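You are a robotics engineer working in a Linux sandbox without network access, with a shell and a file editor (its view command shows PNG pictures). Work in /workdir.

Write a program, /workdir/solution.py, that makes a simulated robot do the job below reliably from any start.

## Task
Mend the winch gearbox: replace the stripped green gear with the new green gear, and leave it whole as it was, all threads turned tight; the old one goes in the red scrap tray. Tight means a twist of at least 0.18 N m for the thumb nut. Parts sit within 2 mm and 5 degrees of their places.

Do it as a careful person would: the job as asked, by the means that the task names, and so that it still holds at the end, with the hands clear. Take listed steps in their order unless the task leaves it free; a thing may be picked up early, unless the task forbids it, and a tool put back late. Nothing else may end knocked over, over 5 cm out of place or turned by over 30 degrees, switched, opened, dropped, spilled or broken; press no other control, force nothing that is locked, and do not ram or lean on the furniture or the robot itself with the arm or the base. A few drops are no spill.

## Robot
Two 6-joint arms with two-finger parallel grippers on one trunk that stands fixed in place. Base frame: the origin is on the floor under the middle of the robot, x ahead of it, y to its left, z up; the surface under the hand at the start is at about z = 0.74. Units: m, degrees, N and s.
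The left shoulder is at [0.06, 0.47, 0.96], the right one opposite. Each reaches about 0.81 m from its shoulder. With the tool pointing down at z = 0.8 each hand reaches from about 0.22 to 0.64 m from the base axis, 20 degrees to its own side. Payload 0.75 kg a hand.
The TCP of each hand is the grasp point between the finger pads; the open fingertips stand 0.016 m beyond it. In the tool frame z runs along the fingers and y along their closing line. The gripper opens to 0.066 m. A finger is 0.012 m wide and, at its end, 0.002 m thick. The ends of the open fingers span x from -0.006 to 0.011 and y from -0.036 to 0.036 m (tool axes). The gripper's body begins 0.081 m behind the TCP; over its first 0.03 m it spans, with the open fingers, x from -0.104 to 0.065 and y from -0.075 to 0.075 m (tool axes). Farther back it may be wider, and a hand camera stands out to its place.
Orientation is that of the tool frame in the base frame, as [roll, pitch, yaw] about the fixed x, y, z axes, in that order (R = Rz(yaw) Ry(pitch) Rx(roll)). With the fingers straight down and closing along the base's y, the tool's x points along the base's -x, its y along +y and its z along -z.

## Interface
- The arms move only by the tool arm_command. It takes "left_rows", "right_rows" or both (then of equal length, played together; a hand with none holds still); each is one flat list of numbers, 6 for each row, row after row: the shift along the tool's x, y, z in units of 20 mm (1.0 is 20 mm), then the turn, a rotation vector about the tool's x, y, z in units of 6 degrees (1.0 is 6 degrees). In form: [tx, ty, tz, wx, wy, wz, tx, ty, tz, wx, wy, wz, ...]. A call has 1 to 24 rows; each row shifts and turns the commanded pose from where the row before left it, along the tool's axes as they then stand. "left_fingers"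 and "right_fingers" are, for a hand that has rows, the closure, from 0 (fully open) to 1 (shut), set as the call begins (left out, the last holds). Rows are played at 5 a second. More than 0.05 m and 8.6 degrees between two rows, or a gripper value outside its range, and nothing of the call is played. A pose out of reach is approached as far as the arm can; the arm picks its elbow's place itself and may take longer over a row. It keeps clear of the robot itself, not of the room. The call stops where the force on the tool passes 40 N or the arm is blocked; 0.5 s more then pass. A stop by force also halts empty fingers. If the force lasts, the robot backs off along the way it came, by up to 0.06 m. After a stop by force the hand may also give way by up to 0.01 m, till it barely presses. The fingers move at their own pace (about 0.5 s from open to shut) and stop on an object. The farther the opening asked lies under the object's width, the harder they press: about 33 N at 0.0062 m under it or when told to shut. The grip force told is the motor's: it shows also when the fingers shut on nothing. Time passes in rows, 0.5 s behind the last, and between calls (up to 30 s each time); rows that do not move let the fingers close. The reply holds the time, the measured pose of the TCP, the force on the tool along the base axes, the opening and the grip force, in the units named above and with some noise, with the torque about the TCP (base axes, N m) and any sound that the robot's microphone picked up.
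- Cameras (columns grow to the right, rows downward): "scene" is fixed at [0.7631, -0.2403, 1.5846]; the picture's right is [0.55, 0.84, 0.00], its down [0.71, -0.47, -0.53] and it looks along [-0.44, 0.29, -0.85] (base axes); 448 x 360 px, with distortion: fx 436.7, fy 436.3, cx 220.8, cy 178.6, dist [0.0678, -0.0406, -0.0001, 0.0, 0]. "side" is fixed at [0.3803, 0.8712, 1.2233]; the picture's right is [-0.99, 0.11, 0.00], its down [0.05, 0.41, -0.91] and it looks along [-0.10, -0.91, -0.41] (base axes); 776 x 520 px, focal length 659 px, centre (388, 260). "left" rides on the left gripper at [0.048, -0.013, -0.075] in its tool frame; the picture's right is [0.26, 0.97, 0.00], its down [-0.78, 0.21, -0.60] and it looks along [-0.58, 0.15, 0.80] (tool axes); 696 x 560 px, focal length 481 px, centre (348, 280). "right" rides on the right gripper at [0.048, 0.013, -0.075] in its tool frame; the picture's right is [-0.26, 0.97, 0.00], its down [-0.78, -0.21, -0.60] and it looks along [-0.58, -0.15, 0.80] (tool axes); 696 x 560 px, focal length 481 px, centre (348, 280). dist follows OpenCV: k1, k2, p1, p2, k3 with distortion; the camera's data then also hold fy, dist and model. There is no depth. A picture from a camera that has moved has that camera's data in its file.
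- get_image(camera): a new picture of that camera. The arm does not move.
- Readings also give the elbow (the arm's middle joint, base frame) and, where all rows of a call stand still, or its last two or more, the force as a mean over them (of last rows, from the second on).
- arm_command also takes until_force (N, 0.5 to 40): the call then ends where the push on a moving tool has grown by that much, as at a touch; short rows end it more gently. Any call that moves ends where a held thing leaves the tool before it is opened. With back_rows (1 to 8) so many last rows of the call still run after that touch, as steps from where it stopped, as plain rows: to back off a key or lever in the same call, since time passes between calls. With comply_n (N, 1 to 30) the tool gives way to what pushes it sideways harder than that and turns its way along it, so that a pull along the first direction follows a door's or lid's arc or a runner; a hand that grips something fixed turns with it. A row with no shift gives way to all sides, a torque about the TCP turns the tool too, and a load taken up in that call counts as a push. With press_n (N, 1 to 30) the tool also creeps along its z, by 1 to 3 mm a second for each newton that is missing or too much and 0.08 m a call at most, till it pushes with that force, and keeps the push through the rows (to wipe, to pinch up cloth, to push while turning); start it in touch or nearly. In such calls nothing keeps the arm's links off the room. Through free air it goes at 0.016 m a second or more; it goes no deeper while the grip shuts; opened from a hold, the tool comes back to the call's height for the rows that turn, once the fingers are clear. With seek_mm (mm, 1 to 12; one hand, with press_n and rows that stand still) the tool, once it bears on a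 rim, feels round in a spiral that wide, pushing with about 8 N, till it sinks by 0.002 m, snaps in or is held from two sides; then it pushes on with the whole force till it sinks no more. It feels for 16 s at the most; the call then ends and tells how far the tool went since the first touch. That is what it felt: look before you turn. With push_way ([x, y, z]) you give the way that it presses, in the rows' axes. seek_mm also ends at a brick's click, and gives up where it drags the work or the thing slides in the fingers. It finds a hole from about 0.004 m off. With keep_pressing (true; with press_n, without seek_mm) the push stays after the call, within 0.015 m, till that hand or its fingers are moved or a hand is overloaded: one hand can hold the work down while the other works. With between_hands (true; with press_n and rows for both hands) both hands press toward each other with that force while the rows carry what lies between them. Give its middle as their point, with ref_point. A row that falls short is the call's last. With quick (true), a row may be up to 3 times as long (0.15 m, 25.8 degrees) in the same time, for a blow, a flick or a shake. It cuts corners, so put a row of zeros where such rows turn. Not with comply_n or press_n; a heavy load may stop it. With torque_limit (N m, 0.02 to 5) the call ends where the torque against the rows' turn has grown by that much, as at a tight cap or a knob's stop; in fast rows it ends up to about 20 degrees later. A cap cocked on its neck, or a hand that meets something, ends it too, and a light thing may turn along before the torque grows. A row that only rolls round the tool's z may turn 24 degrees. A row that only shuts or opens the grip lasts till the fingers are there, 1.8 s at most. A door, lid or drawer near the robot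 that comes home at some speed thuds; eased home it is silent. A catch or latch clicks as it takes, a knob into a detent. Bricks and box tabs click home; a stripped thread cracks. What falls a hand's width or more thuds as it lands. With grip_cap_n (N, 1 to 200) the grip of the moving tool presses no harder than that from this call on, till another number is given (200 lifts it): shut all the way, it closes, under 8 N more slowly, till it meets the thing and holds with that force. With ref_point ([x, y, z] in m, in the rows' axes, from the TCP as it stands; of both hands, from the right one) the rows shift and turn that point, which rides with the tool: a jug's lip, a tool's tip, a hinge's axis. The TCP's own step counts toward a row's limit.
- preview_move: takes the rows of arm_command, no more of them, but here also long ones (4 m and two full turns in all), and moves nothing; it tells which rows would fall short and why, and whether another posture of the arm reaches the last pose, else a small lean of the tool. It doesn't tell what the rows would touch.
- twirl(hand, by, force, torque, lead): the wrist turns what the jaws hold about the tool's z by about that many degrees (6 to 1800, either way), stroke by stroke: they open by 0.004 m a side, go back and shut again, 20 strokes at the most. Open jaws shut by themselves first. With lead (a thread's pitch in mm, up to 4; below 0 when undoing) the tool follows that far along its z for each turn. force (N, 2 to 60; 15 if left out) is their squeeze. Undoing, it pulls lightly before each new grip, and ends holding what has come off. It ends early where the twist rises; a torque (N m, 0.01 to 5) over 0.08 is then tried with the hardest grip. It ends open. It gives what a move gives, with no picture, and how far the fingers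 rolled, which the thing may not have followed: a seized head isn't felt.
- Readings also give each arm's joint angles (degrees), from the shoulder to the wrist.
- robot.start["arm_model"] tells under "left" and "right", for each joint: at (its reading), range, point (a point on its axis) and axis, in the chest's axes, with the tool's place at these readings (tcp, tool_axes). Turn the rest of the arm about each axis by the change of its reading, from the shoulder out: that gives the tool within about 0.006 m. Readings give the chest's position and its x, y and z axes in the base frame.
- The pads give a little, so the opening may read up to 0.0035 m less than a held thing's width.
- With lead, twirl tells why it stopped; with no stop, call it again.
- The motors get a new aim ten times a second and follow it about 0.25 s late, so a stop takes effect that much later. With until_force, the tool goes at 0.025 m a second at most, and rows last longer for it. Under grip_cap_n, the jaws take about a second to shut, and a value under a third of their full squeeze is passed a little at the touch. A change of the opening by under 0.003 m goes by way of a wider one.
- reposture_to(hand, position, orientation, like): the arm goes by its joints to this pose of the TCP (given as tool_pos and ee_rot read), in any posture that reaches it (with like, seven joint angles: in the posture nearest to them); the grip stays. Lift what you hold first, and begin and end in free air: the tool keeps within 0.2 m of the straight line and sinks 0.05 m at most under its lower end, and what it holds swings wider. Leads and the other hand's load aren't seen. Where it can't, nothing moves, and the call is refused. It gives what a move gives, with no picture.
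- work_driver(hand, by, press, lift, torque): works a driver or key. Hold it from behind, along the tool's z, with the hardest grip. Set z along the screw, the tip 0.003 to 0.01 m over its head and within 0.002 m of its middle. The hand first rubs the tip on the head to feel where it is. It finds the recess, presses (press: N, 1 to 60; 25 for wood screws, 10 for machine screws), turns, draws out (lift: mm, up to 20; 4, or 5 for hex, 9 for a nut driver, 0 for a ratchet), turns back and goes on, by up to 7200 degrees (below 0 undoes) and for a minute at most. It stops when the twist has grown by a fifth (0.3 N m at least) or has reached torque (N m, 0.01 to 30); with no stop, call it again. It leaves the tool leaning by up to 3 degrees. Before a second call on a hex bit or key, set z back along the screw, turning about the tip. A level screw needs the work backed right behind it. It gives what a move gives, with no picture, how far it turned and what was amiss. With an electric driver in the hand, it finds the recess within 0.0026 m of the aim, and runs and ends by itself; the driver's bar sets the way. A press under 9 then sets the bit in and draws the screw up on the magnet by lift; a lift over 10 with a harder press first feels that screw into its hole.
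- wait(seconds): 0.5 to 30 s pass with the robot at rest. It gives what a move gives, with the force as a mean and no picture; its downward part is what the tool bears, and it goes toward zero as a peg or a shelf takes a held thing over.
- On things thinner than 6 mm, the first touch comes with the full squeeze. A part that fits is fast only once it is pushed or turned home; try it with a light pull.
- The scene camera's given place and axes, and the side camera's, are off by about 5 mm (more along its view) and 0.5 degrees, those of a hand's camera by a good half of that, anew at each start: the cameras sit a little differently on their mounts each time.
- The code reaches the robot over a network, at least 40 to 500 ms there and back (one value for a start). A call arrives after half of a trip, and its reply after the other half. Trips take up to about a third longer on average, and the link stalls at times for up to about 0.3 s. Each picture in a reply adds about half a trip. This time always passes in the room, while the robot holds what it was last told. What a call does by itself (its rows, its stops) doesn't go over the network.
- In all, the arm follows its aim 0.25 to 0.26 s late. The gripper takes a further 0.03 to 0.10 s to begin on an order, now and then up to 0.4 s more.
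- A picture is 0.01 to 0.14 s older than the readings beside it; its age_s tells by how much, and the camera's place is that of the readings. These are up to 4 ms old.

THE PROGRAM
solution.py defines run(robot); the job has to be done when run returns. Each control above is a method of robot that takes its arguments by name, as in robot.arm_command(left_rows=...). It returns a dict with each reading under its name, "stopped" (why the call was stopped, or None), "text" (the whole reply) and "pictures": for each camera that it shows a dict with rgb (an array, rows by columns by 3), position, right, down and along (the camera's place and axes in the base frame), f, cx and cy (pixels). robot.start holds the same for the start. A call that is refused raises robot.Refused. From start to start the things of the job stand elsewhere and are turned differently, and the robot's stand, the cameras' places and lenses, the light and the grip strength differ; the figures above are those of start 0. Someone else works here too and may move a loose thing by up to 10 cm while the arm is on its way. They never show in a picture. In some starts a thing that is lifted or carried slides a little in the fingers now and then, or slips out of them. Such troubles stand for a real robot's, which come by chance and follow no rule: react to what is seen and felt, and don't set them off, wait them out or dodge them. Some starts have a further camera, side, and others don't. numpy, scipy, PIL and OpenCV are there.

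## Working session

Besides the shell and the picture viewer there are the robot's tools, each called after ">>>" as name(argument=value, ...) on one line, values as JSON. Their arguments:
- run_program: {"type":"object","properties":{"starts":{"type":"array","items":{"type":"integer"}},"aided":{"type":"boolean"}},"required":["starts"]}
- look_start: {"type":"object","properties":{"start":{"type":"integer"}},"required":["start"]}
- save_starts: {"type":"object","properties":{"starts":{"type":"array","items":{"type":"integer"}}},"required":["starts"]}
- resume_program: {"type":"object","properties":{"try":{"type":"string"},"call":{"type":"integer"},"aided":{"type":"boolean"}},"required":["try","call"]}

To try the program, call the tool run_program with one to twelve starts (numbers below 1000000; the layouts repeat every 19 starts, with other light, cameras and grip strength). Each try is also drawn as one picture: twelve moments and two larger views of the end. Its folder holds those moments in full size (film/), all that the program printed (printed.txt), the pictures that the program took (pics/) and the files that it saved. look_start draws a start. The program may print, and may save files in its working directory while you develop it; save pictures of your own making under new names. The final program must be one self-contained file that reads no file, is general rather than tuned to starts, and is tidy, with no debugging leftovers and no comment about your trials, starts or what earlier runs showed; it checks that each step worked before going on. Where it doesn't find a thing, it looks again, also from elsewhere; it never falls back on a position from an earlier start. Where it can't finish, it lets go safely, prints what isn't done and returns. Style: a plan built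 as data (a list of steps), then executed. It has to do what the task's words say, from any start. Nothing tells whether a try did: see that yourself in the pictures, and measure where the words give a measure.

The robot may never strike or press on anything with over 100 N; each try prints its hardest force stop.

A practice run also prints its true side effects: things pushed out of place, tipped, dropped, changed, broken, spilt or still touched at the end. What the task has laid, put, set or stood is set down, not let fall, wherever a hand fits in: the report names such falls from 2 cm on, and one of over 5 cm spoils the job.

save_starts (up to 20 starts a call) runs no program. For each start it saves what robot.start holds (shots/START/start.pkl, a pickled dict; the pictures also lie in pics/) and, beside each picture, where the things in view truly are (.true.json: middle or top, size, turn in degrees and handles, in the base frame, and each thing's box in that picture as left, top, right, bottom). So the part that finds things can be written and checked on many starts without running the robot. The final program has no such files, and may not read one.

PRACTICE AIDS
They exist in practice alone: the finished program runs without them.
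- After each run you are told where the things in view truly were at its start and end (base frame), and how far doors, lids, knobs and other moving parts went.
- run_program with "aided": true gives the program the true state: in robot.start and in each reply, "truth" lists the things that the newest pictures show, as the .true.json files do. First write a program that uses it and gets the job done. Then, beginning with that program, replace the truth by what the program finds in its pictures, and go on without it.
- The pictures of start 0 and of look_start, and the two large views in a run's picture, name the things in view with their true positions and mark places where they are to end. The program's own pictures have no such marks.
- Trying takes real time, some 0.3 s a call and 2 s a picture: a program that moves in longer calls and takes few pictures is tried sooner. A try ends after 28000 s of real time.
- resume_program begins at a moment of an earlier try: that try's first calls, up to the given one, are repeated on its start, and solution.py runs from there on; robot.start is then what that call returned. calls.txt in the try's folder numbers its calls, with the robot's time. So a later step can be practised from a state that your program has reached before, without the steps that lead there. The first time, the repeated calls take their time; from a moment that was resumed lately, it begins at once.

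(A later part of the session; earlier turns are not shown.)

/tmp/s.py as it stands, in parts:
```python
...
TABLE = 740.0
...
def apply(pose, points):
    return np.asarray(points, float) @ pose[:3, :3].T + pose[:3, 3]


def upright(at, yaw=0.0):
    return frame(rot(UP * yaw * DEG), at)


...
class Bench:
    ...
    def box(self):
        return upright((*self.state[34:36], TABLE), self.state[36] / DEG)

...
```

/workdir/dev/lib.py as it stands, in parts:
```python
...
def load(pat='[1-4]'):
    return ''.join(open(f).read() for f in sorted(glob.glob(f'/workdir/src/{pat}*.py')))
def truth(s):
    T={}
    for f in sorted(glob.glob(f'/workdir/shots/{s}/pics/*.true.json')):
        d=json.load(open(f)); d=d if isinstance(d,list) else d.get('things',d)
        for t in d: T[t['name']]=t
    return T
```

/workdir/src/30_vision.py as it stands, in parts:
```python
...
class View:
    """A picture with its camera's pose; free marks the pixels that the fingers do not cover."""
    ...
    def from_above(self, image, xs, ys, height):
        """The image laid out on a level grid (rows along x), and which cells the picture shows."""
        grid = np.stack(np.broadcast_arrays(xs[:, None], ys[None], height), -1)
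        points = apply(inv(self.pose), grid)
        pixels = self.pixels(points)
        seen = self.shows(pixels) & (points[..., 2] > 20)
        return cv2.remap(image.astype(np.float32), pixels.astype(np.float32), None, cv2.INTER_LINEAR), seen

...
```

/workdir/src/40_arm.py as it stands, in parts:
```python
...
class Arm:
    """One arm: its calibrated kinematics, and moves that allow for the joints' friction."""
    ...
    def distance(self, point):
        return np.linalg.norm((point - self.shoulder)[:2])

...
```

```bash
cd /workdir && cat dev/lib.py dev/replay.py dev/f1.py dev/r2.py dev/m.py dev/crop.py; ls runs runs/020* | head -80; cat shots/0/*scene*.true.json 2>/dev/null | head -120; ls shots/0 shots/0/pics
```

```text
import glob,pickle,time,sys,json,os
def load(pat='[1-4]'):
    return ''.join(open(f).read() for f in sorted(glob.glob(f'/workdir/src/{pat}*.py')))
def truth(s):
    T={}
    for f in sorted(glob.glob(f'/workdir/shots/{s}/pics/*.true.json')):
        d=json.load(open(f)); d=d if isinstance(d,list) else d.get('things',d)
        for t in d: T[t['name']]=t
    return T
"""offline replay: replay(run, source) -> namespace, notes"""
import pickle, os, sys, cv2, copy, numpy as np
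class End(BaseException): pass
def replay(run, source=None, upto=100000, keep=True):
    os.makedirs('/tmp/replay', exist_ok=True); os.chdir('/tmp/replay')
    src = open(source or f'/workdir/runs/{run}/solution.py').read()
    ns = {}
    exec(compile(src, 'sol', 'exec'), ns)
    ns['_REPLAY'] = (run, upto)
    notes = []
    old = ns['note']
    def note(what, view=None, fit=None, six=None, *a, **k):
        old(what, view, fit, six, *a, **k)
        if keep and fit is not None:
            f = copy.copy(fit); f.group = [(copy.copy(p), q) for p, q in fit.group]
            for p, _ in f.group: p.solids = copy.deepcopy(p.solids); p.hand = None
            f.view = copy.copy(view); f.view.field = None; f.view.smooth = None; f.view.tones = None
            notes.append((ns['_count'][0], what, f))
    ns['note'] = note
    class Fake:
        start = None
        Refused = KeyError
        def __getattr__(self, name): raise End()
    try: ns['run'](Fake())
    except End: pass
    return ns, notes
import sys; sys.path.insert(0,'/workdir/dev')
from lib import *
exec(load())
np.set_printoptions(precision=0, suppress=True, linewidth=220)
last={}
def say(w,s): last[w]=s
for s in range(int(sys.argv[2]),int(sys.argv[3])):
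    st=pickle.load(open(f'/workdir/shots/{s}/start.pkl','rb')); T=truth(s)
    v=View(st['pictures'][sys.argv[1]]); t0=time.time()
    p=find_gearbox(v,make_parts().values()); c=T['gearbox case']
    out='%2d box %.2f '%(s,last['find gearbox'])+('None' if p is None else '%s %.0f'%(p[:2,3]-1000*np.array(c['centre'][:2]),wrap(azimuth(p[:3,0])-c['yaw'])))
    p=find_tray(v); c=T['winch scrap']
    out+=' | tray %.2f '%last['find tray']+('None' if p is None else '%s %.0f'%(p[:2,3]-1000*np.array(c['top'][:2]),wrap(azimuth(p[:3,0])-c['yaw'],90)))
    g=1000*np.array(T['green gear']['centre'])
    out+=' | '+' '.join('%s %d'%((m-g)[:2],a) for m,a in blobs(v,'green',TABLE+20)[:4])
    print(out,'%.1fs'%(time.time()-t0))
import sys; sys.path.insert(0,'/workdir/dev')
from lib import *
exec(load())
np.set_printoptions(precision=0, suppress=True, linewidth=220)
class R: pass
for s in list(range(14,19))+[19,20,23,34]:
    r=R(); r.start=pickle.load(open(f'/workdir/shots/{s}/start.pkl','rb'))
    arms=[Arm(r,n,np.zeros(17)) for n in ('left','right')]
    if s==0:
        a=arms[0]; print(a.points, a.limits/DEG)
        for e in (0,5,10,16,20,25,30):
            q=a.home.copy(); q[2]=e*DEG; _,p,_=a.chain(q); print(e, np.linalg.norm(p[4]-p[1]))
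    T={}
    for c in ('scene','side','left','right'):
        f=glob.glob(f'/workdir/shots/{s}/pics/*{c}.true.json')
        if f:
            d=json.load(open(f[0])); d=d if isinstance(d,list) else d.get('things',d)
            for t in d: T[t['name']]=t
    c=T['gearbox case']; box=upright((1000*c['centre'][0],1000*c['centre'][1],740),c['yaw'])
    row=[]
    for x in (-100,0,18,54,100):
        p=apply(box,(x,0,0)); row.append('%3d/%3d'%tuple(a.distance(p) for a in arms))
    g=1000*np.array(T['green gear']['centre']); t=1000*np.array(T['winch scrap']['top'])
    print('%2d'%s, box[:2,3], '%4d'%c['yaw'], ' '.join(row), '| new',g,'%3d/%3d'%tuple(a.distance(g) for a in arms),'t%d'%T['green gear'].get('tilt',0), '| tray',t[:2],'%3d'%arms[1].distance(t), 'peg',1000*np.array(T.get('peg board',{'centre':[0,0]})['centre'][:2]))
import cv2,numpy as np,sys,glob,os
# m.py ncols scale files...
nc=int(sys.argv[1]); sc=float(sys.argv[2]); ims=[]
for f in sys.argv[3:]:
    im=cv2.imread(f)
    im=cv2.resize(im,None,fx=sc,fy=sc,interpolation=cv2.INTER_AREA if sc<1 else cv2.INTER_CUBIC)
    if ims and im.shape!=ims[0].shape: im=cv2.resize(im,ims[0].shape[1::-1])
    cv2.putText(im,os.path.basename(f)[:-4],(5,18),0,0.55,(0,255,255),1); ims.append(im)
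while len(ims)%nc: ims.append(ims[0]*0)
cv2.imwrite('/workdir/dev/m.png',np.vstack([np.hstack(ims[i:i+nc]) for i in range(0,len(ims),nc)]))
import cv2,numpy as np,sys
# crop.py ncols  file x0 y0 w h scale ...
a=sys.argv[2:]; nc=int(sys.argv[1]); ims=[]
for i in range(0,len(a),6):
    im=cv2.imread(a[i]); x,y,w,h=map(int,a[i+1:i+5]); s=float(a[i+5])
    im=im[y:y+h,x:x+w]; im=(255*(im/255.)**0.75).astype(np.uint8)
    ims.append(cv2.resize(im,None,fx=s,fy=s,interpolation=cv2.INTER_CUBIC))
H=max(i.shape[0] for i in ims);W=max(i.shape[1] for i in ims)
ims=[cv2.copyMakeBorder(i,0,H-i.shape[0],0,W-i.shape[1],0) for i in ims]
while len(ims)%nc: ims.append(ims[0]*0)
cv2.imwrite('/workdir/dev/m.png',np.vstack([np.hstack(ims[i:i+nc]) for i in range(0,len(ims),nc)]))
runs:
002_start12
003_start12
004_start13
004_start17
004_start3
005_start0
005_start3
006_start0
006_start3
007_start0
008_start0
009_start0
010_start0
011_start0
012_start0
013_start0
014_start0
015_start0
016_start0
017_start0
018_start0
019_start0
020_start0

runs/020_start0:
calls.txt
ck426.pkl
events.pkl
film
film.png
log.txt
n001_sight.jpg
n002_measure_motor-end_nut.jpg
n003_sight.jpg
n004_measure_motor-end_nut.jpg
n005_sight.jpg
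n006_measure_motor-end_nut.jpg
n007_sight.jpg
n008_measure_motor-end_nut.jpg
n009_sight.jpg
n010_measure_motor-end_nut.jpg
n011_sight.jpg
n012_measure_motor-end_nut.jpg
pics
printed.txt
solution.py
shots/0:
pics
start.pkl

shots/0/pics:
000_left.json
000_left.png
000_left.true.json
000_right.json
000_right.png
000_right.true.json
000_scene.json
000_scene.png
000_scene.true.json
000_side.json
000_side.png
000_side.true.json
```

```bash
cd /workdir && cat dev/x4.py dev/x5.py dev/x6.py dev/x7.py dev/x8.py
```

```text
def rel(b, arm, part):
    p = inv(b.box) @ b.pose_of(part)
    return "rel %s tilt %s yaw %.1f" % (p[:3, 3] - part.seat, p[:2, 2] / DEG, azimuth(p[:3, 0]))

def hover(b, arm, part, height, off=(0, 0)):
    now = inv(b.box) @ b.pose_of(part)
    return b.box @ upright(part.seat * (1, 1, 0) + (*off, height), azimuth(now[:3, 0])) @ inv(part.in_hand)

def down_way(arm):
    t = arm.tool(); q = arm.solve(shifted(t, -UP * 10), arm.angles)
    a, c = arm.chain(arm.angles)[0], arm.chain(q)[0]
    return [float(v) for v in unit(a[:3, :3].T @ (c[:3, 3] - a[:3, 3]))]

def remeasure(b, arm, part):
    v = arm.picture(); b.doubt_box(1.5, 0.7); b.sight(arm, v)
    pose, fit = b.measure(v, part, b.pose_of(part), 1.0, 2)
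    part.in_hand = inv(arm.tool()) @ pose
    say("   in hand", part.in_hand[:3, 3], part.in_hand[:3, 2] / DEG, "box", b.state[34:36], b.state[36] / DEG, rel(b, arm, part))

def go(robot):
    b = resume(robot, Bench); P = b.parts; L, R = b.arms; yaw = b.state[36] / DEG
    g = P["stripped gear"]; arm = L
    b.travel(arm, shifted(grasp_pose(b, arm, g, g.pose, -40), UP * 30), opening=30)
    v = arm.picture(); c = [c for n, c, y, t in _truth(robot) if "stripp" in n][0]; g.pose[:2, 3] = c[:2]
    b.travel(arm, shifted(grasp_pose(b, arm, g, g.pose, -40), UP * 30), opening=30)
    v = arm.picture(); g.pose, fit = b.measure(v, g, g.pose, 3, 1)
    goal = grasp_pose(b, arm, g, levelled(g.pose), -40); arm.go(goal, pace=10); arm.aim(goal); arm.fingers(0); state(arm, "shut")
    g.in_hand = inv(arm.tool()) @ g.pose; g.hand = arm; arm.holding = g
    goal = b.box @ upright(g.seat * (1, 1, 0) + UP * 100, 0) @ inv(g.in_hand)
    b.travel(arm, goal); remeasure(b, arm, g); checkpoint(b, "gear above")
    for off, press in (((0, 0), 6), ((2, 0), 6), ((0, 2.5), 6), ((-2, -2), 4)):
        say("== trial", off, press)
        arm.go(hover(b, arm, g, AXLE_TOP + 12, off), pace=8); remeasure(b, arm, g)
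        goal = hover(b, arm, g, AXLE_TOP + 2, off); arm.go(goal, pace=4); arm.aim(goal, g.in_hand[:3, 3]); state(arm, "hover"); say(rel(b, arm, g))
        t0 = robot.last["clock"]
        arm.take(robot.arm_command(left_rows=[0.0] * 12, press_n=press, seek_mm=5, push_way=down_way(arm))); arm.lead = arm.felt_lead()
        say(robot.last["text"][:600].split("\n")[:3], robot.last["clock"] - t0); state(arm, "sought"); say(rel(b, arm, g))
        remeasure(b, arm, g); tr(robot, "case", "stripp")
        arm.go(hover(b, arm, g, AXLE_TOP + 16), pace=4); state(arm, "out")

def gear_on(b, arm, g, yaw):
    b.travel(arm, hover(b, arm, g, AXLE_TOP + 25, yaw=yaw)); remeasure(b, arm, g)
    goal = hover(b, arm, g, AXLE_TOP + 2, yaw=yaw); arm.go(goal, pace=5); arm.aim(goal, g.in_hand[:3, 3]); state(arm, "hover"); say(rel(b, arm, g))
    press(arm, [0, 0], 5, seek_mm=4); state(arm, "sought"); say(rel(b, arm, g)); remeasure(b, arm, g); tr(b.robot, "case", "stripp", "drum", "orange")
    for k in range(3):
        if (b.pose_of(g) - b.seat(g))[2, 3] < 1: break
        press(arm, [2] * 4 + [-2] * 8 + [2] * 4, 5); state(arm, "wiggled"); say(rel(b, arm, g)); remeasure(b, arm, g); tr(b.robot, "case", "stripp", "drum", "orange")
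    release(b, arm, g)

def go(robot):
    b = resume(robot, Bench); P = b.parts; L, R = b.arms; yaw = b.state[36] / DEG
    robot.last = {}
    gear_on(b, L, P["stripped gear"], 6.9)
    fetch(b, R, P["drum gear"], "drum", 10); gear_on(b, R, P["drum gear"], 6.9)
    bar = P["bridge bar"]; arm = L
    fetch(b, L, bar, "bar", -90)
    b.travel(arm, hover(b, arm, bar, STUD_TOP + 25, yaw=0)); remeasure(b, arm, bar); checkpoint(b, "bar above")
    for off, turn in (((0, 0), 0), ((2, 0), 0), ((0, 2), 0), ((0, 0), 1.2), ((-1.5, -1.5), -1), ((0, 0), 0)):
        say("== trial", off, turn)
        arm.go(hover(b, arm, bar, STUD_TOP + 25, off, turn), pace=5); remeasure(b, arm, bar)
        goal = hover(b, arm, bar, STUD_TOP + 2, off, turn); arm.go(goal, pace=5); arm.aim(goal, bar.in_hand[:3, 3]); state(arm, "hover"); say(rel(b, arm, bar))
        press(arm, [0, 0], 5, seek_mm=4); state(arm, "sought"); say(rel(b, arm, bar)); remeasure(b, arm, bar); tr(robot, "case", "bar")
    release(b, arm, bar); checkpoint(b, "bar on")

def go(robot):
    b = resume(robot, Bench); P = b.parts; L, R = b.arms; yaw = b.state[36] / DEG
    bar = P["bridge bar"]; arm = L
    for off, turn in (((0, 2), -0.5), ((-1.5, -1.5), -1), ((0, 2), 1), ((0, -2.5), 0), ((3, 0), 1), ((0, 0), -2), ((0, 0), 0)):
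        say("== trial", off, turn)
        arm.go(hover(b, arm, bar, STUD_TOP + 25, off, turn), pace=5); remeasure(b, arm, bar)
        goal = hover(b, arm, bar, STUD_TOP + 2, off, turn); arm.go(goal, pace=5); arm.aim(goal, bar.in_hand[:3, 3]); say(rel(b, arm, bar))
        press(arm, [0, 0], 4, seek_mm=4); state(arm, "sought"); say(rel(b, arm, bar))
        for amp in (2, 3.5, 5):
            if (b.pose_of(bar) - b.seat(bar))[2, 3] < 1.5: break
            way = np.sign(azimuth((inv(b.box) @ b.pose_of(bar))[:3, 0]))
            for rows in ([way * amp / 4] * 4 + [0], [-way * amp / 4] * 8 + [0], [way * amp / 4] * 4):
                press(arm, rows, 4); state(arm, "wiggled %s" % amp); say(rel(b, arm, bar))
                if (b.pose_of(bar) - b.seat(bar))[2, 3] < 1.5: break
        remeasure(b, arm, bar); tr(robot, "case", "bar")
    release(b, arm, bar); checkpoint(b, "bar on")

def sink(b, arm, part, by, pace=2.5, target=None):
    now = b.pose_of(part)
    goal = now.copy() if target is None else target.copy()
    goal[2, 3] = now[2, 3] - by
    arm.go(goal @ inv(part.in_hand), pace=pace)

def go(robot):
    b = resume(robot, Bench); P = b.parts; L, R = b.arms; yaw = b.state[36] / DEG
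    bar = P["bridge bar"]; arm = L
    height = lambda: (b.pose_of(bar) - b.seat(bar))[2, 3]
    for k, (off, turn) in enumerate([((0, 0), 0)] * 6 + [((0, 0), -1.3), ((0, 1), 1.3), ((0, 0), -1.8), ((0, 0), 0)]):
        say("== trial", off, turn)
        arm.go(hover(b, arm, bar, STUD_TOP + 30, off, turn), pace=8); remeasure(b, arm, bar)
        goal = hover(b, arm, bar, STUD_TOP + 4, off, turn); arm.go(goal, pace=5); say("came", rel(b, arm, bar)); n = robot._n
        arm.aim(goal, bar.in_hand[:3, 3], within=0.6, height=2.8, turn=0.15); say("aimed", robot._n - n, rel(b, arm, bar))
        sink(b, arm, bar, height() - 15.3 + 5); state(arm, "touch"); say(rel(b, arm, bar))
        if height() > 14:
            press(arm, [0, 0], 4, seek_mm=4); say("sought", rel(b, arm, bar))
        else:
            sink(b, arm, bar, height() + 3); say("sunk", rel(b, arm, bar))
        for again in range(3):
            if height() < 1.5: break
            remeasure(b, arm, bar)
            now = inv(b.box) @ b.pose_of(bar); pitch = np.arcsin(now[2, 0])
            goal = b.box @ frame(rot(-Y * pitch), (0, 0, now[2, 3] + 4)) @ inv(bar.in_hand)
            arm.go(shifted(goal, UP * 2), pace=2.5); say("relieved", rel(b, arm, bar))
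            arm.aim(goal, bar.in_hand[:3, 3], within=0.6, height=3, turn=0.15); say("aimed", rel(b, arm, bar))
            sink(b, arm, bar, height() + 3); state(arm, "sunk"); say("sunk", rel(b, arm, bar))
        remeasure(b, arm, bar); tr(robot, "case", "bar")
    release(b, arm, bar); checkpoint(b, "bar on")

def sink(b, arm, part, by, pace=2.5, target=None):
    now = b.pose_of(part)
    goal = now.copy() if target is None else target.copy()
    goal[2, 3] = now[2, 3] - by
    arm.go(goal @ inv(part.in_hand), pace=pace)

def nut_hover(b, arm, nut, height, facing, off=(0, 0)):
    at = apply(b.box, nut.seat * (1, 1, 0) + (*off, height))
    want = levelled(frame(hand_down(facing)) @ nut.in_hand); want[:3, 3] = at
    return want @ inv(nut.in_hand)

def go(robot):
    b = resume(robot, Bench); P = b.parts; L, R = b.arms; yaw = b.state[36] / DEG
    nut = P["motor-end nut"]; arm = L
    height = lambda: (b.pose_of(nut) - b.seat(nut))[2, 3]
    fetch(b, arm, nut, "nut", -40)
    facing = arm.outward(b.seat(nut)[:3, 3])
    b.travel(arm, nut_hover(b, arm, nut, STUD_TOP + 30, facing + 155)); remeasure(b, arm, nut); checkpoint(b, "nut above")
    goal = nut_hover(b, arm, nut, STUD_TOP + 4, facing + 155); arm.go(goal, pace=5)
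    arm.aim(goal, nut.in_hand[:3, 3], within=0.6, height=2.8); say("aimed", rel(b, arm, nut))
    sink(b, arm, nut, height() - 7.3 + 5); state(arm, "touch"); say(rel(b, arm, nut)); remeasure(b, arm, nut); tr(robot, "nut", "case")
    for k in range(6):
        arm.roll(52); state(arm, "turned"); say(rel(b, arm, nut))
    remeasure(b, arm, nut); tr(robot, "nut", "case"); checkpoint(b, "first stroke")
    arm.go(shifted(arm.tool(), UP * 6), pace=2); state(arm, "pulled"); say(rel(b, arm, nut)); remeasure(b, arm, nut); tr(robot, "nut", "case")
```

View /workdir/start0/pics/000_scene.png

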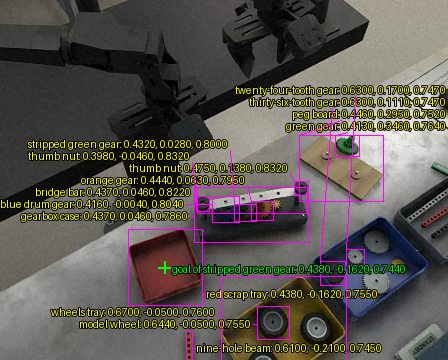

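```bash
cd /workdir && python3 dev/m.py 4 1 $(for s in 0 1 2 3 4 5 6 7 8 9 10 11; do cp shots/$s/pics/000_scene.png /tmp/s$s.png; echo /tmp/s$s.png; done) && cat > dev/r3.py <<'E'
import sys; sys.path.insert(0,'/workdir/dev')
from lib import *
exec(load())
np.set_printoptions(precision=0, suppress=True, linewidth=220)
class R: pass
for s in range(19):
    r=R(); r.start=pickle.load(open(f'/workdir/shots/{s}/start.pkl','rb'))
    arms=[Arm(r,n,np.zeros(17)) for n in ('left','right')]
    T=truth(s); T2=truth(s+19); 
    for k,v in T2.items(): T.setdefault(k,v)
    c=T['gearbox case']; box=upright((1000*c['centre'][0],1000*c['centre'][1],740),c['yaw'])
    row=[]
    for x in (-100,0,18,54,100):
        p=apply(box,(x,0,0)); row.append('%3d/%3d'%tuple(a.distance(p) for a in arms))
    g=1000*np.array(T['green gear']['centre']); t=1000*np.array(T['winch scrap']['top'])
    print('%2d'%s, box[:2,3], '%4d'%c['yaw'], ' '.join(row), '| new',g,'%3d/%3d'%tuple(a.distance(g) for a in arms),'t%d'%T['green gear'].get('tilt',0), '| tray',t[:2],'%3d/%3d'%tuple(a.distance(t) for a in arms), 'side' in r.start['pictures'], arms[0].shoulder, arms[1].shoulder)
E
OMP_NUM_THREADS=1 python3 dev/r3.py; python3 -c "
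import json
for t in json.load(open('/workdir/shots/0/pics/000_scene.true.json')): print(t)"
```

```text
 0 [437.  46.] -113 532/736 567/639 575/621 592/586 616/542 | new [413. 346. 764.] 374/889 t16 | tray [ 438. -162.] 736/487 True [ 60. 470. 960.] [  60. -470.  960.]
 1 [ 458. -142.]  -89 647/583 730/515 745/504 776/483 816/460 | new [489. 107. 763.] 561/719 t13 | tray [ 414. -369.] 910/368 True [ 60. 470. 960.] [  60. -470.  960.]
 2 [331.  54.]  -55 396/642 496/589 514/581 550/566 596/550 | new [330. 238. 769.] 355/757 t10 | tray [ 380. -191.] 734/424 True [ 60. 470. 960.] [  60. -470.  960.]
 3 [413.   1.]  -71 492/650 587/588 604/578 638/560 682/538 | new [494. 272. 770.] 477/859 t10 | tray [ 482. -299.] 877/455 True [ 60. 470. 960.] [  60. -470.  960.]
 4 [479. -94.]  -97 633/641 702/562 715/549 742/523 778/492 | new [461. 157. 765.] 508/744 t19 | tray [ 466. -357.] 921/421 True [ 60. 470. 960.] [  60. -470.  960.]
 5 [342.  54.]  -43 405/627 502/595 520/590 555/583 600/577 | new [352. 279. 767.] 348/803 t0 | tray [ 317. -166.] 685/398 True [ 60. 470. 960.] [  60. -470.  960.]
 6 [360. -56.]  -92 523/596 605/511 620/496 652/467 692/431 | new [443. 155. 757.] 495/733 t0 | tray [ 370. -293.] 823/356 True [ 60. 470. 960.] [  60. -470.  960.]
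 7 [288. -21.]  -89 451/593 541/503 557/487 591/456 634/417 | new [431. 130. 757.] 503/705 t0 | tray [ 365. -288.] 817/355 True [ 60. 470. 960.] [  60. -470.  960.]
 8 [ 356. -125.] -131 632/554 664/454 671/436 687/400 708/354 | new [377. 172. 770.] 435/715 t9 | tray [ 354. -342.] 863/320 True [ 60. 470. 960.] [  60. -470.  960.]
 9 [ 379. -157.] -101 627/532 703/446 717/432 746/403 784/368 | new [385. 178. 764.] 436/724 t17 | tray [ 410. -366.] 906/365 True [ 60. 470. 960.] [  60. -470.  960.]
10 [464.  52.]  -83 505/734 581/660 595/647 625/622 663/593 | new [366. 369. 770.] 322/893 t7 | tray [ 366. -189.] 726/415 True [ 60. 470. 960.] [  60. -470.  960.]
11 [413. -50.] -110 575/643 628/548 639/531 661/498 691/455 | new [341. 271. 767.] 344/792 t0 | tray [ 479. -280.] 859/460 True [ 60. 470. 960.] [  60. -470.  960.]
12 [ 394. -121.]  -91 594/560 678/483 694/470 725/444 766/415 | new [364. 163. 770.] 432/702 t10 | tray [ 410. -373.] 912/363 True [ 60. 470. 960.] [  60. -470.  960.]
13 [368.  26.] -131 524/682 540/583 545/566 556/530 573/485 | new [342. 312. 765.] 323/831 t19 | tray [ 359. -260.] 788/365 True [ 60. 470. 960.] [  60. -470.  960.]
14 [270.  42.]  -73 378/633 476/553 494/539 530/512 575/480 | new [273. 233. 770.] 318/734 t7 | tray [ 343. -188.] 716/399 True [ 60. 470. 960.] [  60. -470.  960.]
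15 [403. -68.] -134 622/628 638/528 642/510 652/474 668/428 | new [352.  88. 769.] 480/629 t10 | tray [ 395. -274.] 815/388 True [ 60. 470. 960.] [  60. -470.  960.]
16 [375.  61.] -129 502/716 516/617 520/599 531/564 548/518 | new [402. 372. 757.] 355/908 t0 | tray [ 373. -178.] 719/428 True [ 60. 470. 960.] [  60. -470.  960.]
17 [368. -16.] -124 543/648 575/548 582/530 599/494 622/448 | new [503. 242. 770.] 498/838 t7 | tray [ 408. -305.] 849/385 True [ 60. 470. 960.] [  60. -470.  960.]
18 [431.  -4.]  -87 523/673 601/595 616/582 646/556 686/524 | new [368. 190. 757.] 416/728 t0 | tray [ 369. -222.] 757/396 True [ 60. 470. 960.] [  60. -470.  960.]
time_s
things
```

View /workdir/dev/m.png

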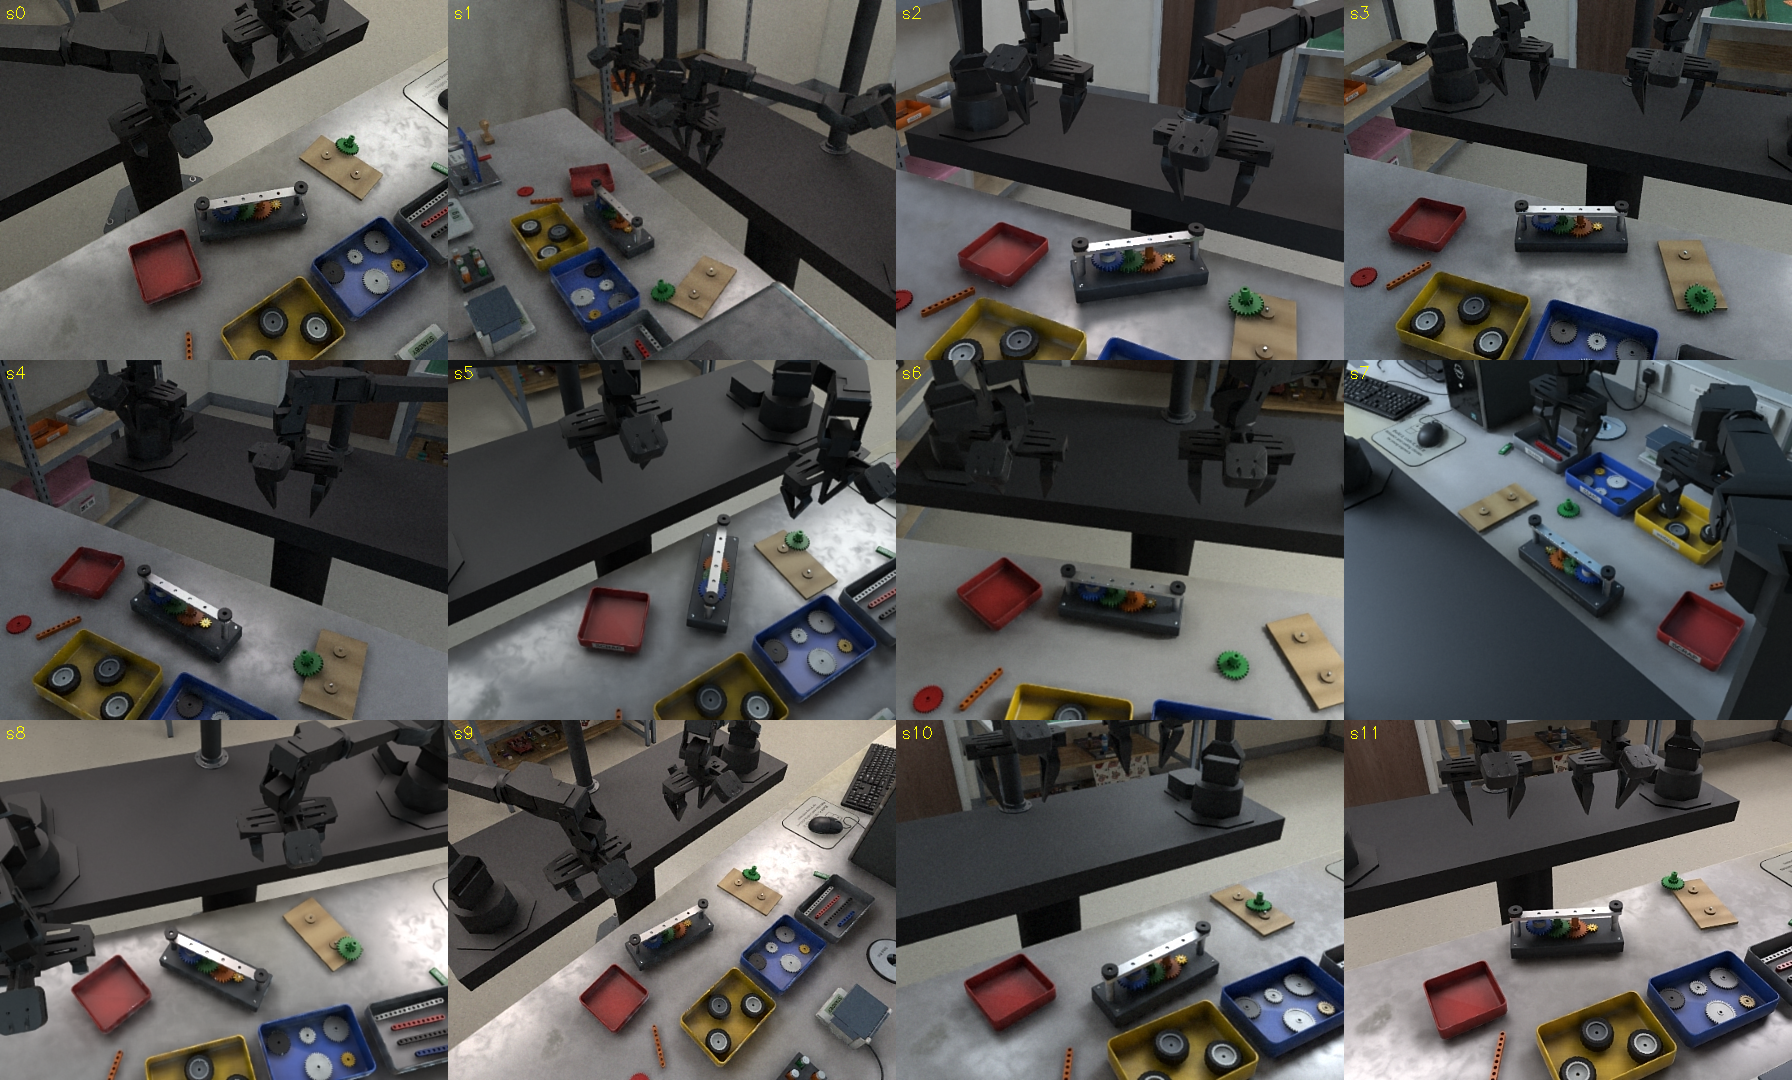

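```bash
cd /workdir && python3 -c "
import json
for t in json.load(open('/workdir/shots/9/pics/000_scene.true.json'))['things']: print({k:v for k,v in t.items() if k!='box'})"
cat > dev/r4.py <<'E'
import sys; sys.path.insert(0,'/workdir/dev')
from lib import *
exec(load())
ims=[]
xs,ys=np.arange(760,100,-2.0),np.arange(700,-700,-2.0)
for s in map(int,sys.argv[1:]):
    st=pickle.load(open(f'/workdir/shots/{s}/start.pkl','rb'))
    v=View(st['pictures']['scene'])
    im,seen=v.from_above(v.rgb,xs,ys,TABLE); im=(255*(im/255)**0.7*seen[...,None]).astype(np.uint8)[...,::-1].copy()
    def px(p): return (int((700-p[1])/2),int((760-p[0])/2))
    T=truth(s); 
    for k,t in truth(s+19 if s<19 else s-19).items(): T.setdefault(k,t)
    for t in T.values():
        c=1000*np.array(t.get('centre',t.get('top'))); sz=1000*np.array(t['size'])
        if 'yaw' not in t: continue
        P=apply(upright(c,t['yaw']),[(a*sz[0]/2,b*sz[1]/2,0) for a,b in ((1,1),(1,-1),(-1,-1),(-1,1))])
        cv2.polylines(im,[np.array([px(p) for p in P])],True,(0,255,255),1)
    for y in (470,-470): cv2.circle(im,px((60,y)),270,(255,0,255),1)
    for x in (200,300,400,500): cv2.putText(im,str(x),px((x,700)),0,0.4,(255,255,255))
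    cv2.putText(im,str(s),(40,20),0,0.7,(0,255,0),2)
    ims.append(im)
while len(ims)%3: ims.append(ims[0]*0)
cv2.imwrite('/workdir/dev/m.png',np.vstack([np.hstack(ims[i:i+3]) for i in range(0,len(ims),3)]))
E
OMP_NUM_THREADS=1 python3 dev/r4.py 0 1 2 3 4 5 6 7 8 9 10 11
```

```text
{'name': 'gearbox case', 'centre': [0.379, -0.157, 0.786], 'size': [0.23, 0.08, 0.093], 'yaw': -101.0, 'tilt': 0, 'foot_top_z': [0.74, 0.833]}
{'name': 'orange gear', 'centre': [0.383, -0.139, 0.795], 'size': [0.055, 0.056, 0.043], 'yaw': -101.0, 'tilt': 0, 'foot_top_z': [0.774, 0.817]}
{'name': 'green gear', 'centre': [0.385, 0.178, 0.764], 'size': [0.055, 0.056, 0.034], 'yaw': -152.0, 'tilt': 17, 'foot_top_z': [0.737, 0.791]}
{'name': 'blue drum gear', 'centre': [0.369, -0.21, 0.804], 'size': [0.055, 0.056, 0.025], 'yaw': -101.0, 'tilt': 0, 'foot_top_z': [0.792, 0.817]}
{'name': 'bridge bar', 'centre': [0.379, -0.157, 0.822], 'size': [0.224, 0.02, 0.008], 'yaw': -101.0, 'tilt': 0, 'foot_top_z': [0.818, 0.826]}
{'name': 'thumb nut', 'centre': [0.398, -0.058, 0.832], 'size': [0.027, 0.027, 0.013], 'yaw': -101.0, 'tilt': 0, 'foot_top_z': [0.826, 0.839]}
{'name': 'thumb nut', 'centre': [0.361, -0.255, 0.832], 'size': [0.027, 0.027, 0.013], 'yaw': -101.0, 'tilt': 0, 'foot_top_z': [0.826, 0.839]}
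{'name': 'stripped green gear', 'centre': [0.378, -0.175, 0.8], 'size': [0.055, 0.051, 0.034], 'yaw': -101.0, 'tilt': 0, 'foot_top_z': [0.783, 0.817]}
{'name': 'winch scrap', 'top': [0.41, -0.366, 0.744], 'size': [0.114, 0.114], 'yaw': -83.0}
{'name': 'red scrap tray', 'centre': [0.41, -0.366, 0.755], 'size': [0.12, 0.12, 0.03], 'yaw': -83.0, 'tilt': 0, 'foot_top_z': [0.74, 0.77]}
{'name': 'peg board', 'centre': [0.418, 0.126, 0.752], 'size': [0.09, 0.17, 0.024], 'yaw': -83.0, 'tilt': 0, 'foot_top_z': [0.74, 0.764]}
{'name': 'nine-hole beam', 'centre': [0.56, -0.36, 0.745], 'size': [0.089, 0.01, 0.01], 'yaw': -28.0, 'tilt': 0, 'foot_top_z': [0.74, 0.75]}
{'name': 'model wheel', 'centre': [0.594, -0.2, 0.755], 'size': [0.056, 0.056, 0.022], 'yaw': -58.0, 'tilt': 0, 'foot_top_z': [0.744, 0.766]}
{'name': 'twenty-four-tooth gear', 'centre': [0.58, 0.02, 0.747], 'size': [0.031, 0.031, 0.006], 'yaw': -50.0, 'tilt': 0, 'foot_top_z': [0.744, 0.75]}
{'name': 'thirty-six-tooth gear', 'centre': [0.58, -0.039, 0.747], 'size': [0.046, 0.046, 0.006], 'yaw': -78.0, 'tilt': 0, 'foot_top_z': [0.744, 0.75]}
{'name': 'thirty-six-tooth gear', 'centre': [0.59, -0.44, 0.743], 'size': [0.046, 0.046, 0.006], 'yaw': -90.0, 'tilt': 0, 'foot_top_z': [0.74, 0.746]}Traceback (most recent call last):
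  File "/workdir/dev/r4.py", line 14, in <module>
    c=1000*np.array(t.get('centre',t.get('top'))); sz=1000*np.array(t['size'])
                                                                    ~^^^^^^^^
KeyError: 'size'
```

View /workdir/dev/m.png

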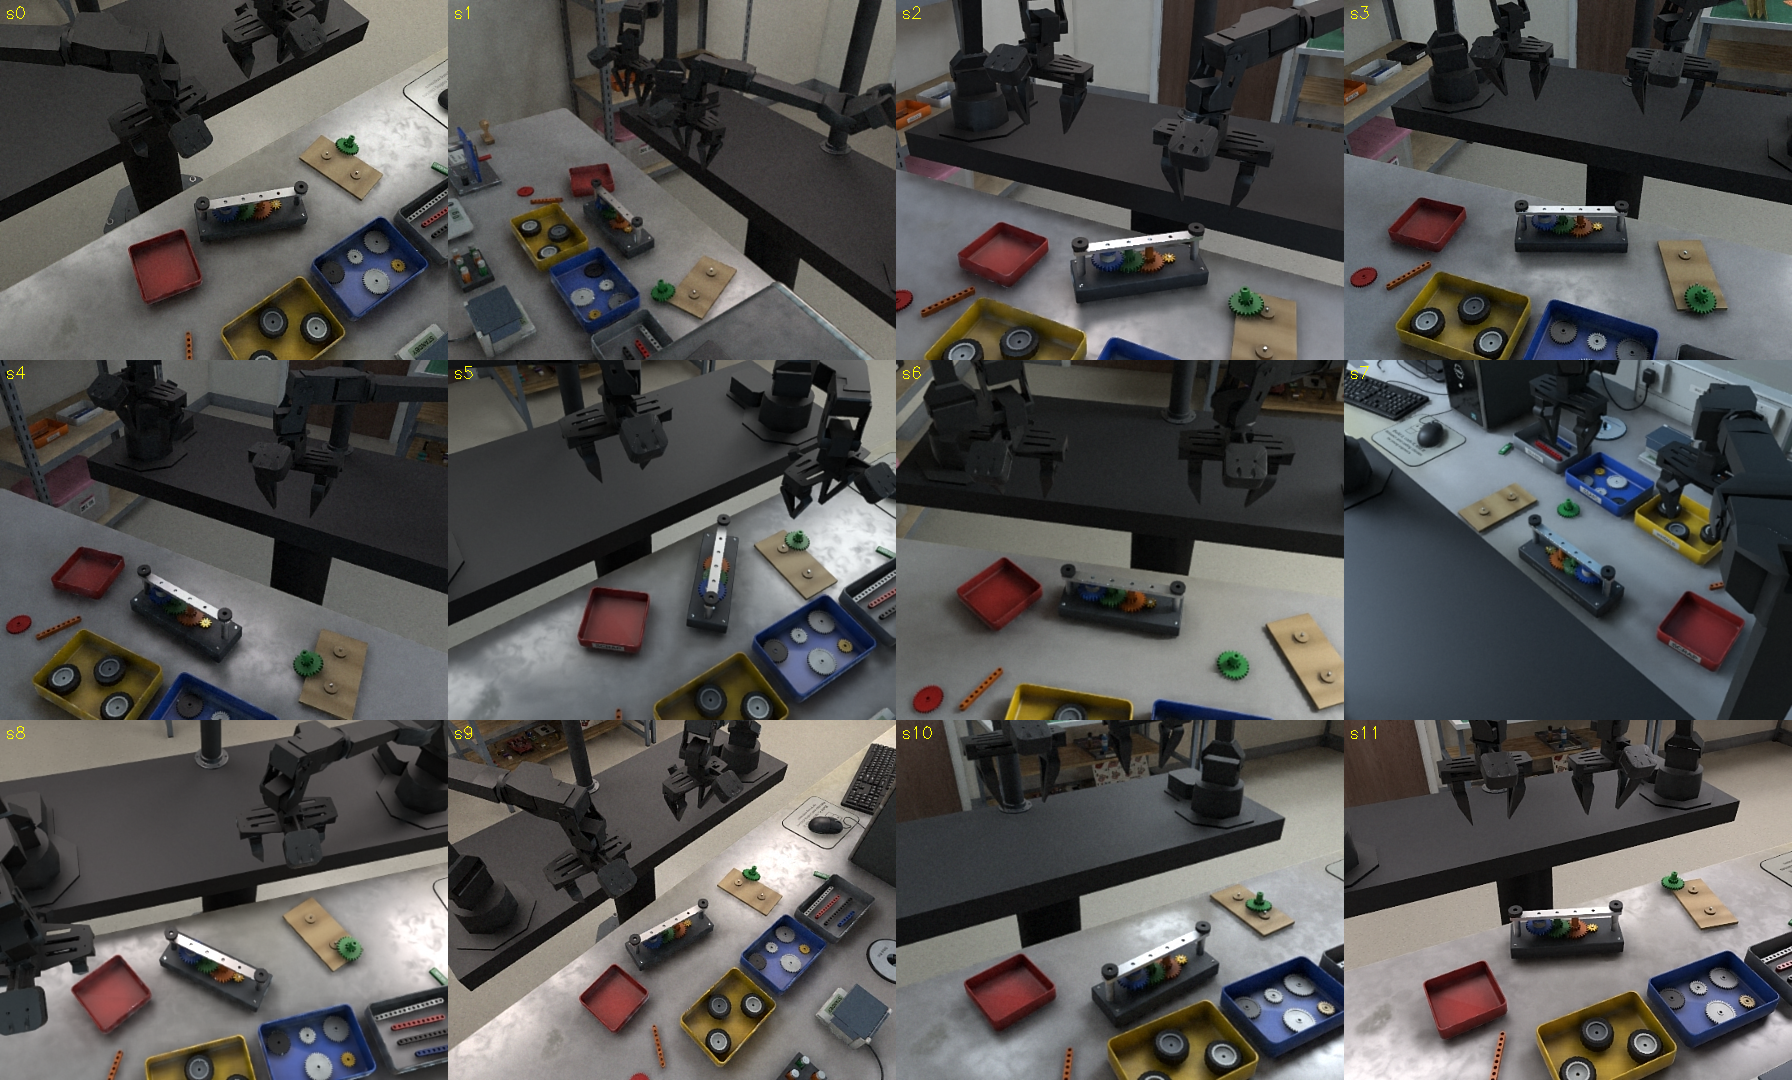

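```bash
cd /workdir && sed -i "s/        c=1000\*np.array(t.get('centre',t.get('top'))); sz/        if 'size' not in t: continue\n        c=1000*np.array(t.get('centre',t.get('top'))); sz/" dev/r4.py && OMP_NUM_THREADS=1 python3 dev/r4.py 0 1 2 3 4 5 6 7 8 9 10 11
```

```text
(no output)
```

View /workdir/dev/m.png

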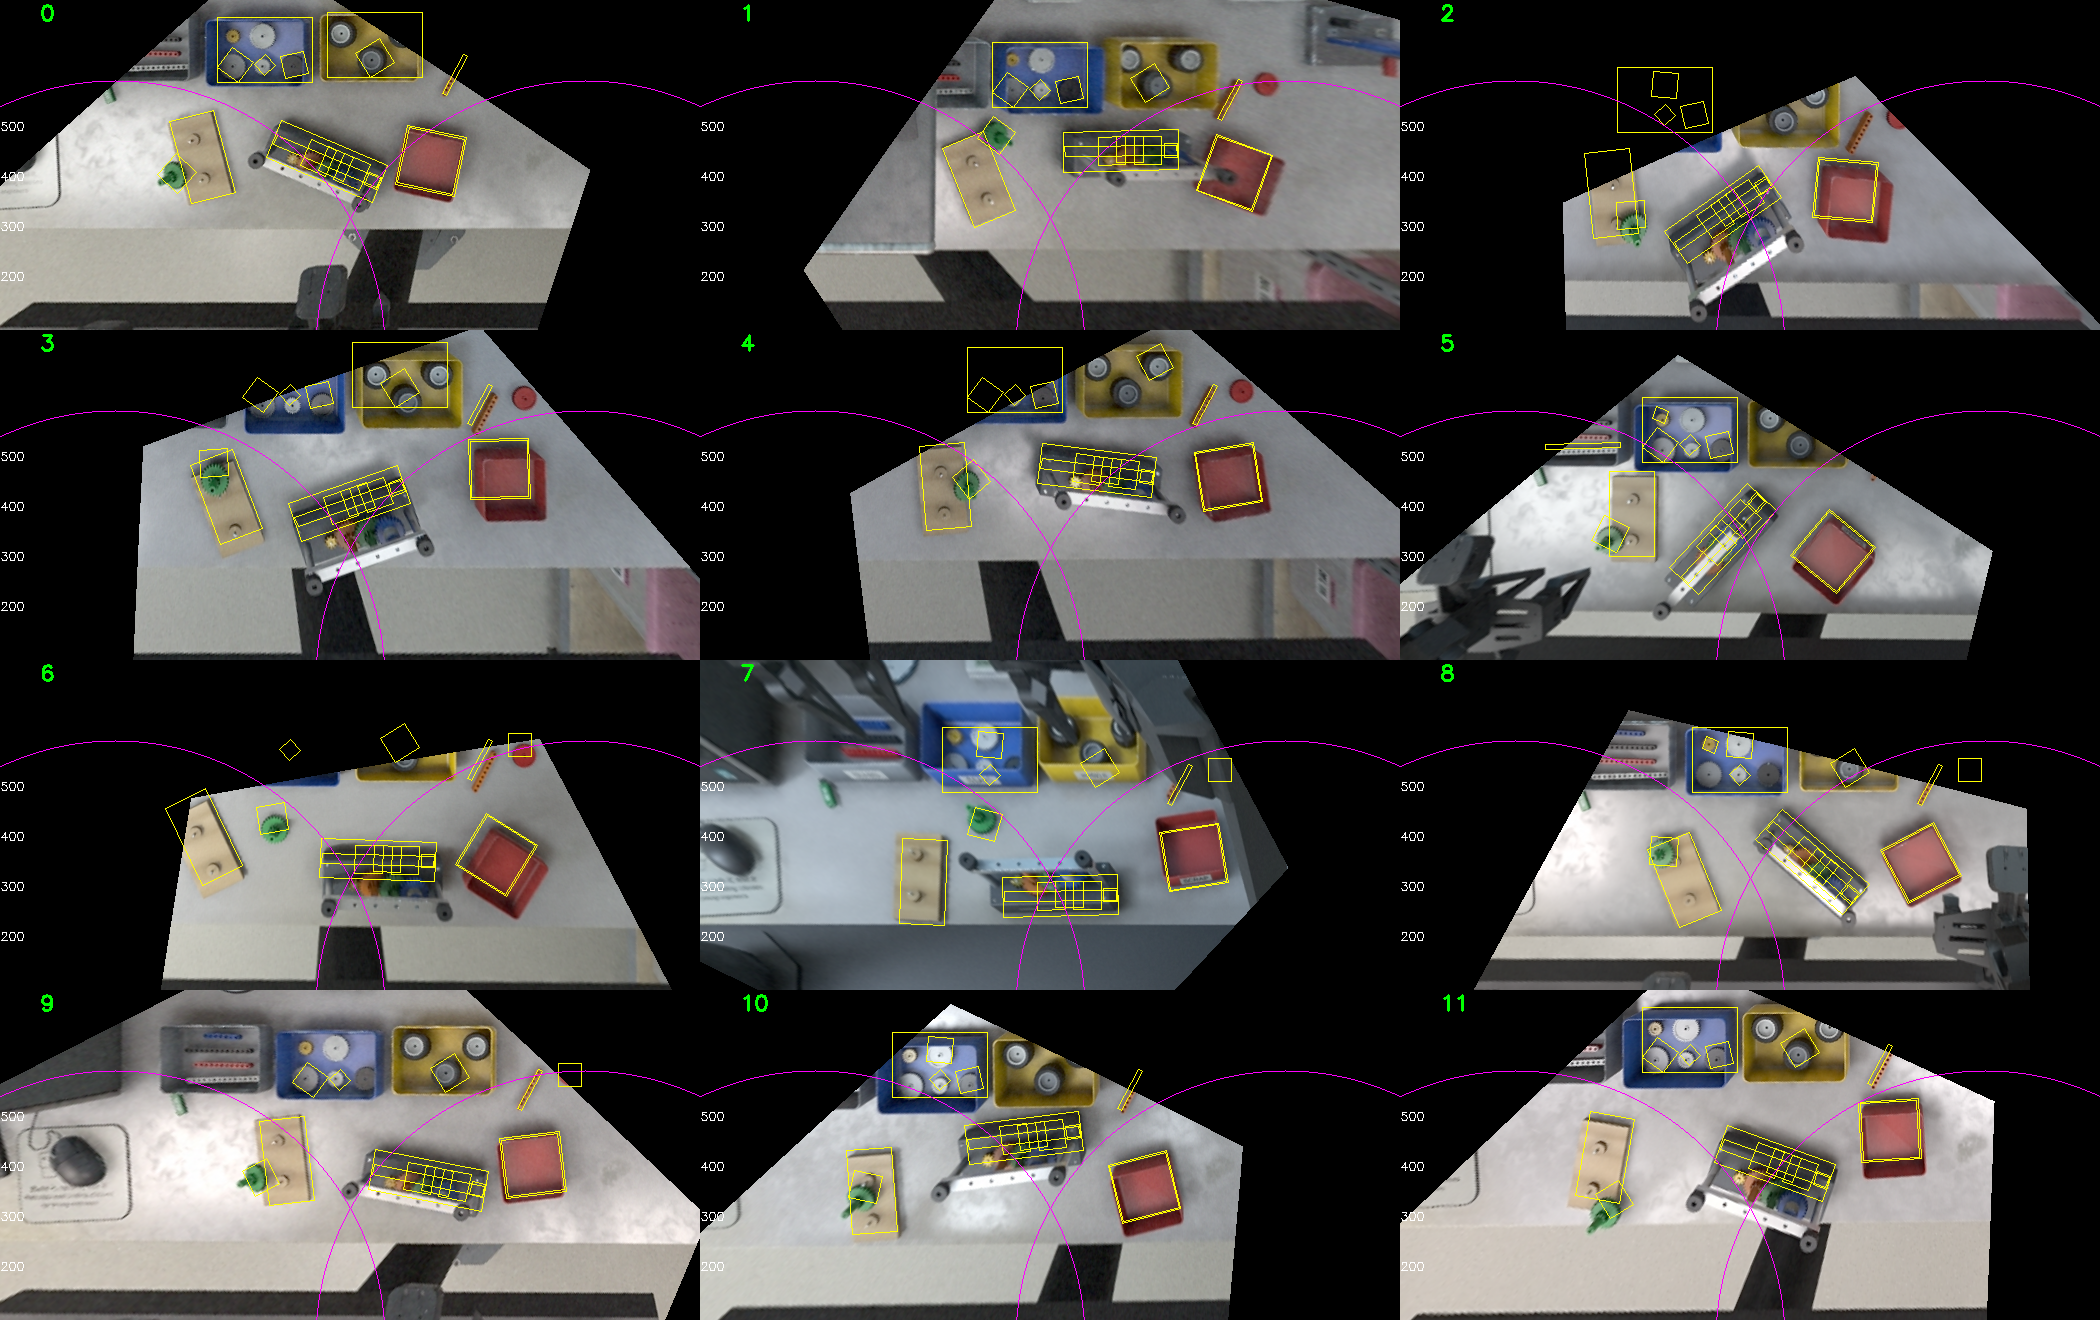

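```bash
cd /workdir && python3 -c "
import pickle
s=pickle.load(open('shots/0/start.pkl','rb')); print(s['arm_model']['left']['range']); print(s.keys())"; grep -h sight runs/01[2-9]*/log.txt runs/020*/log.txt | awk '{print $3,$5}' | sort -n | awk 'NR%6==1' | tr '\n' ';'; echo; grep -h measure runs/01[2-9]*/log.txt runs/020*/log.txt | awk '{print substr($1,14),$3,$5}' | sort | awk 'NR%3==1' | tr '\n' ';'; python3 dev/m.py 3 0.9 shots/20/pics/000_scene.png shots/20/pics/000_left.png shots/1/pics/000_left.png shots/14/pics/000_scene.png shots/33/pics/000_scene.png shots/26/pics/000_scene.png; python3 dev/m.py 3 0.9 shots/20/pics/000_left.png shots/20/pics/000_scene.png shots/1/pics/000_left.png shots/14/pics/000_scene.png shots/33/pics/000_scene.png shots/26/pics/000_scene.png
```

```text
[[-175.0, 175.0], [-104.0, 70.0], [0.0, 0.0], [2.0, 178.0], [-175.0, 175.0], [-105.0, 126.0], [-175.0, 175.0]]
dict_keys(['stopped', 'text', 'clock', 'left_tool_pos', 'left_ee_rot', 'left_force', 'left_ft_torque', 'left_width', 'left_finger_force', 'left_joint angles', 'left_elbow', 'right_tool_pos', 'right_ee_rot', 'right_force', 'right_ft_torque', 'right_width', 'right_finger_force', 'right_joint angles', 'right_elbow', 'chest position', 'chest axes', 'pictures', 'arm_model'])
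0.33 509;0.42 151;0.43 283;0.46 152;0.47 194;0.48 208;0.49 203;0.50 227;0.51 141;0.52 153;0.53 104;0.53 450;0.55 210;0.58 105;0.59 84;0.68 90;
 * +; arm_command 4,; arm_command 4,; arm_command 4,; arm_command 5,; arm_command 5,; arm_command 5,; arm_command 6,; arm_command 6,;bridge_bar 0.64 94;bridge_bar 0.66 110;bridge_bar 0.67 100;bridge_bar 0.67 106;bridge_bar 0.67 107;bridge_bar 0.68 100;bridge_bar 0.68 107;bridge_bar 0.68 96;bridge_bar 0.69 100;bridge_bar 0.69 106;bridge_bar 0.69 95;bridge_bar 0.70 100;bridge_bar 0.70 109;bridge_bar 0.71 108;bridge_bar 0.71 97;bridge_bar 0.72 107;bridge_bar 0.73 100;bridge_bar 0.73 159;drum-end_nut 0.51 89;drum_gear 0.51 167;motor-end_nut 0.39 88;motor-end_nut 0.39 89;motor-end_nut 0.41 67;motor-end_nut 0.55 89;stripped_gear 0.08 162;stripped_gear 0.10 163;stripped_gear 0.12 157;stripped_gear 0.39 167;stripped_gear 0.40 166;stripped_gear 0.41 167;stripped_gear 0.42 166;stripped_gear 0.44 161;
```

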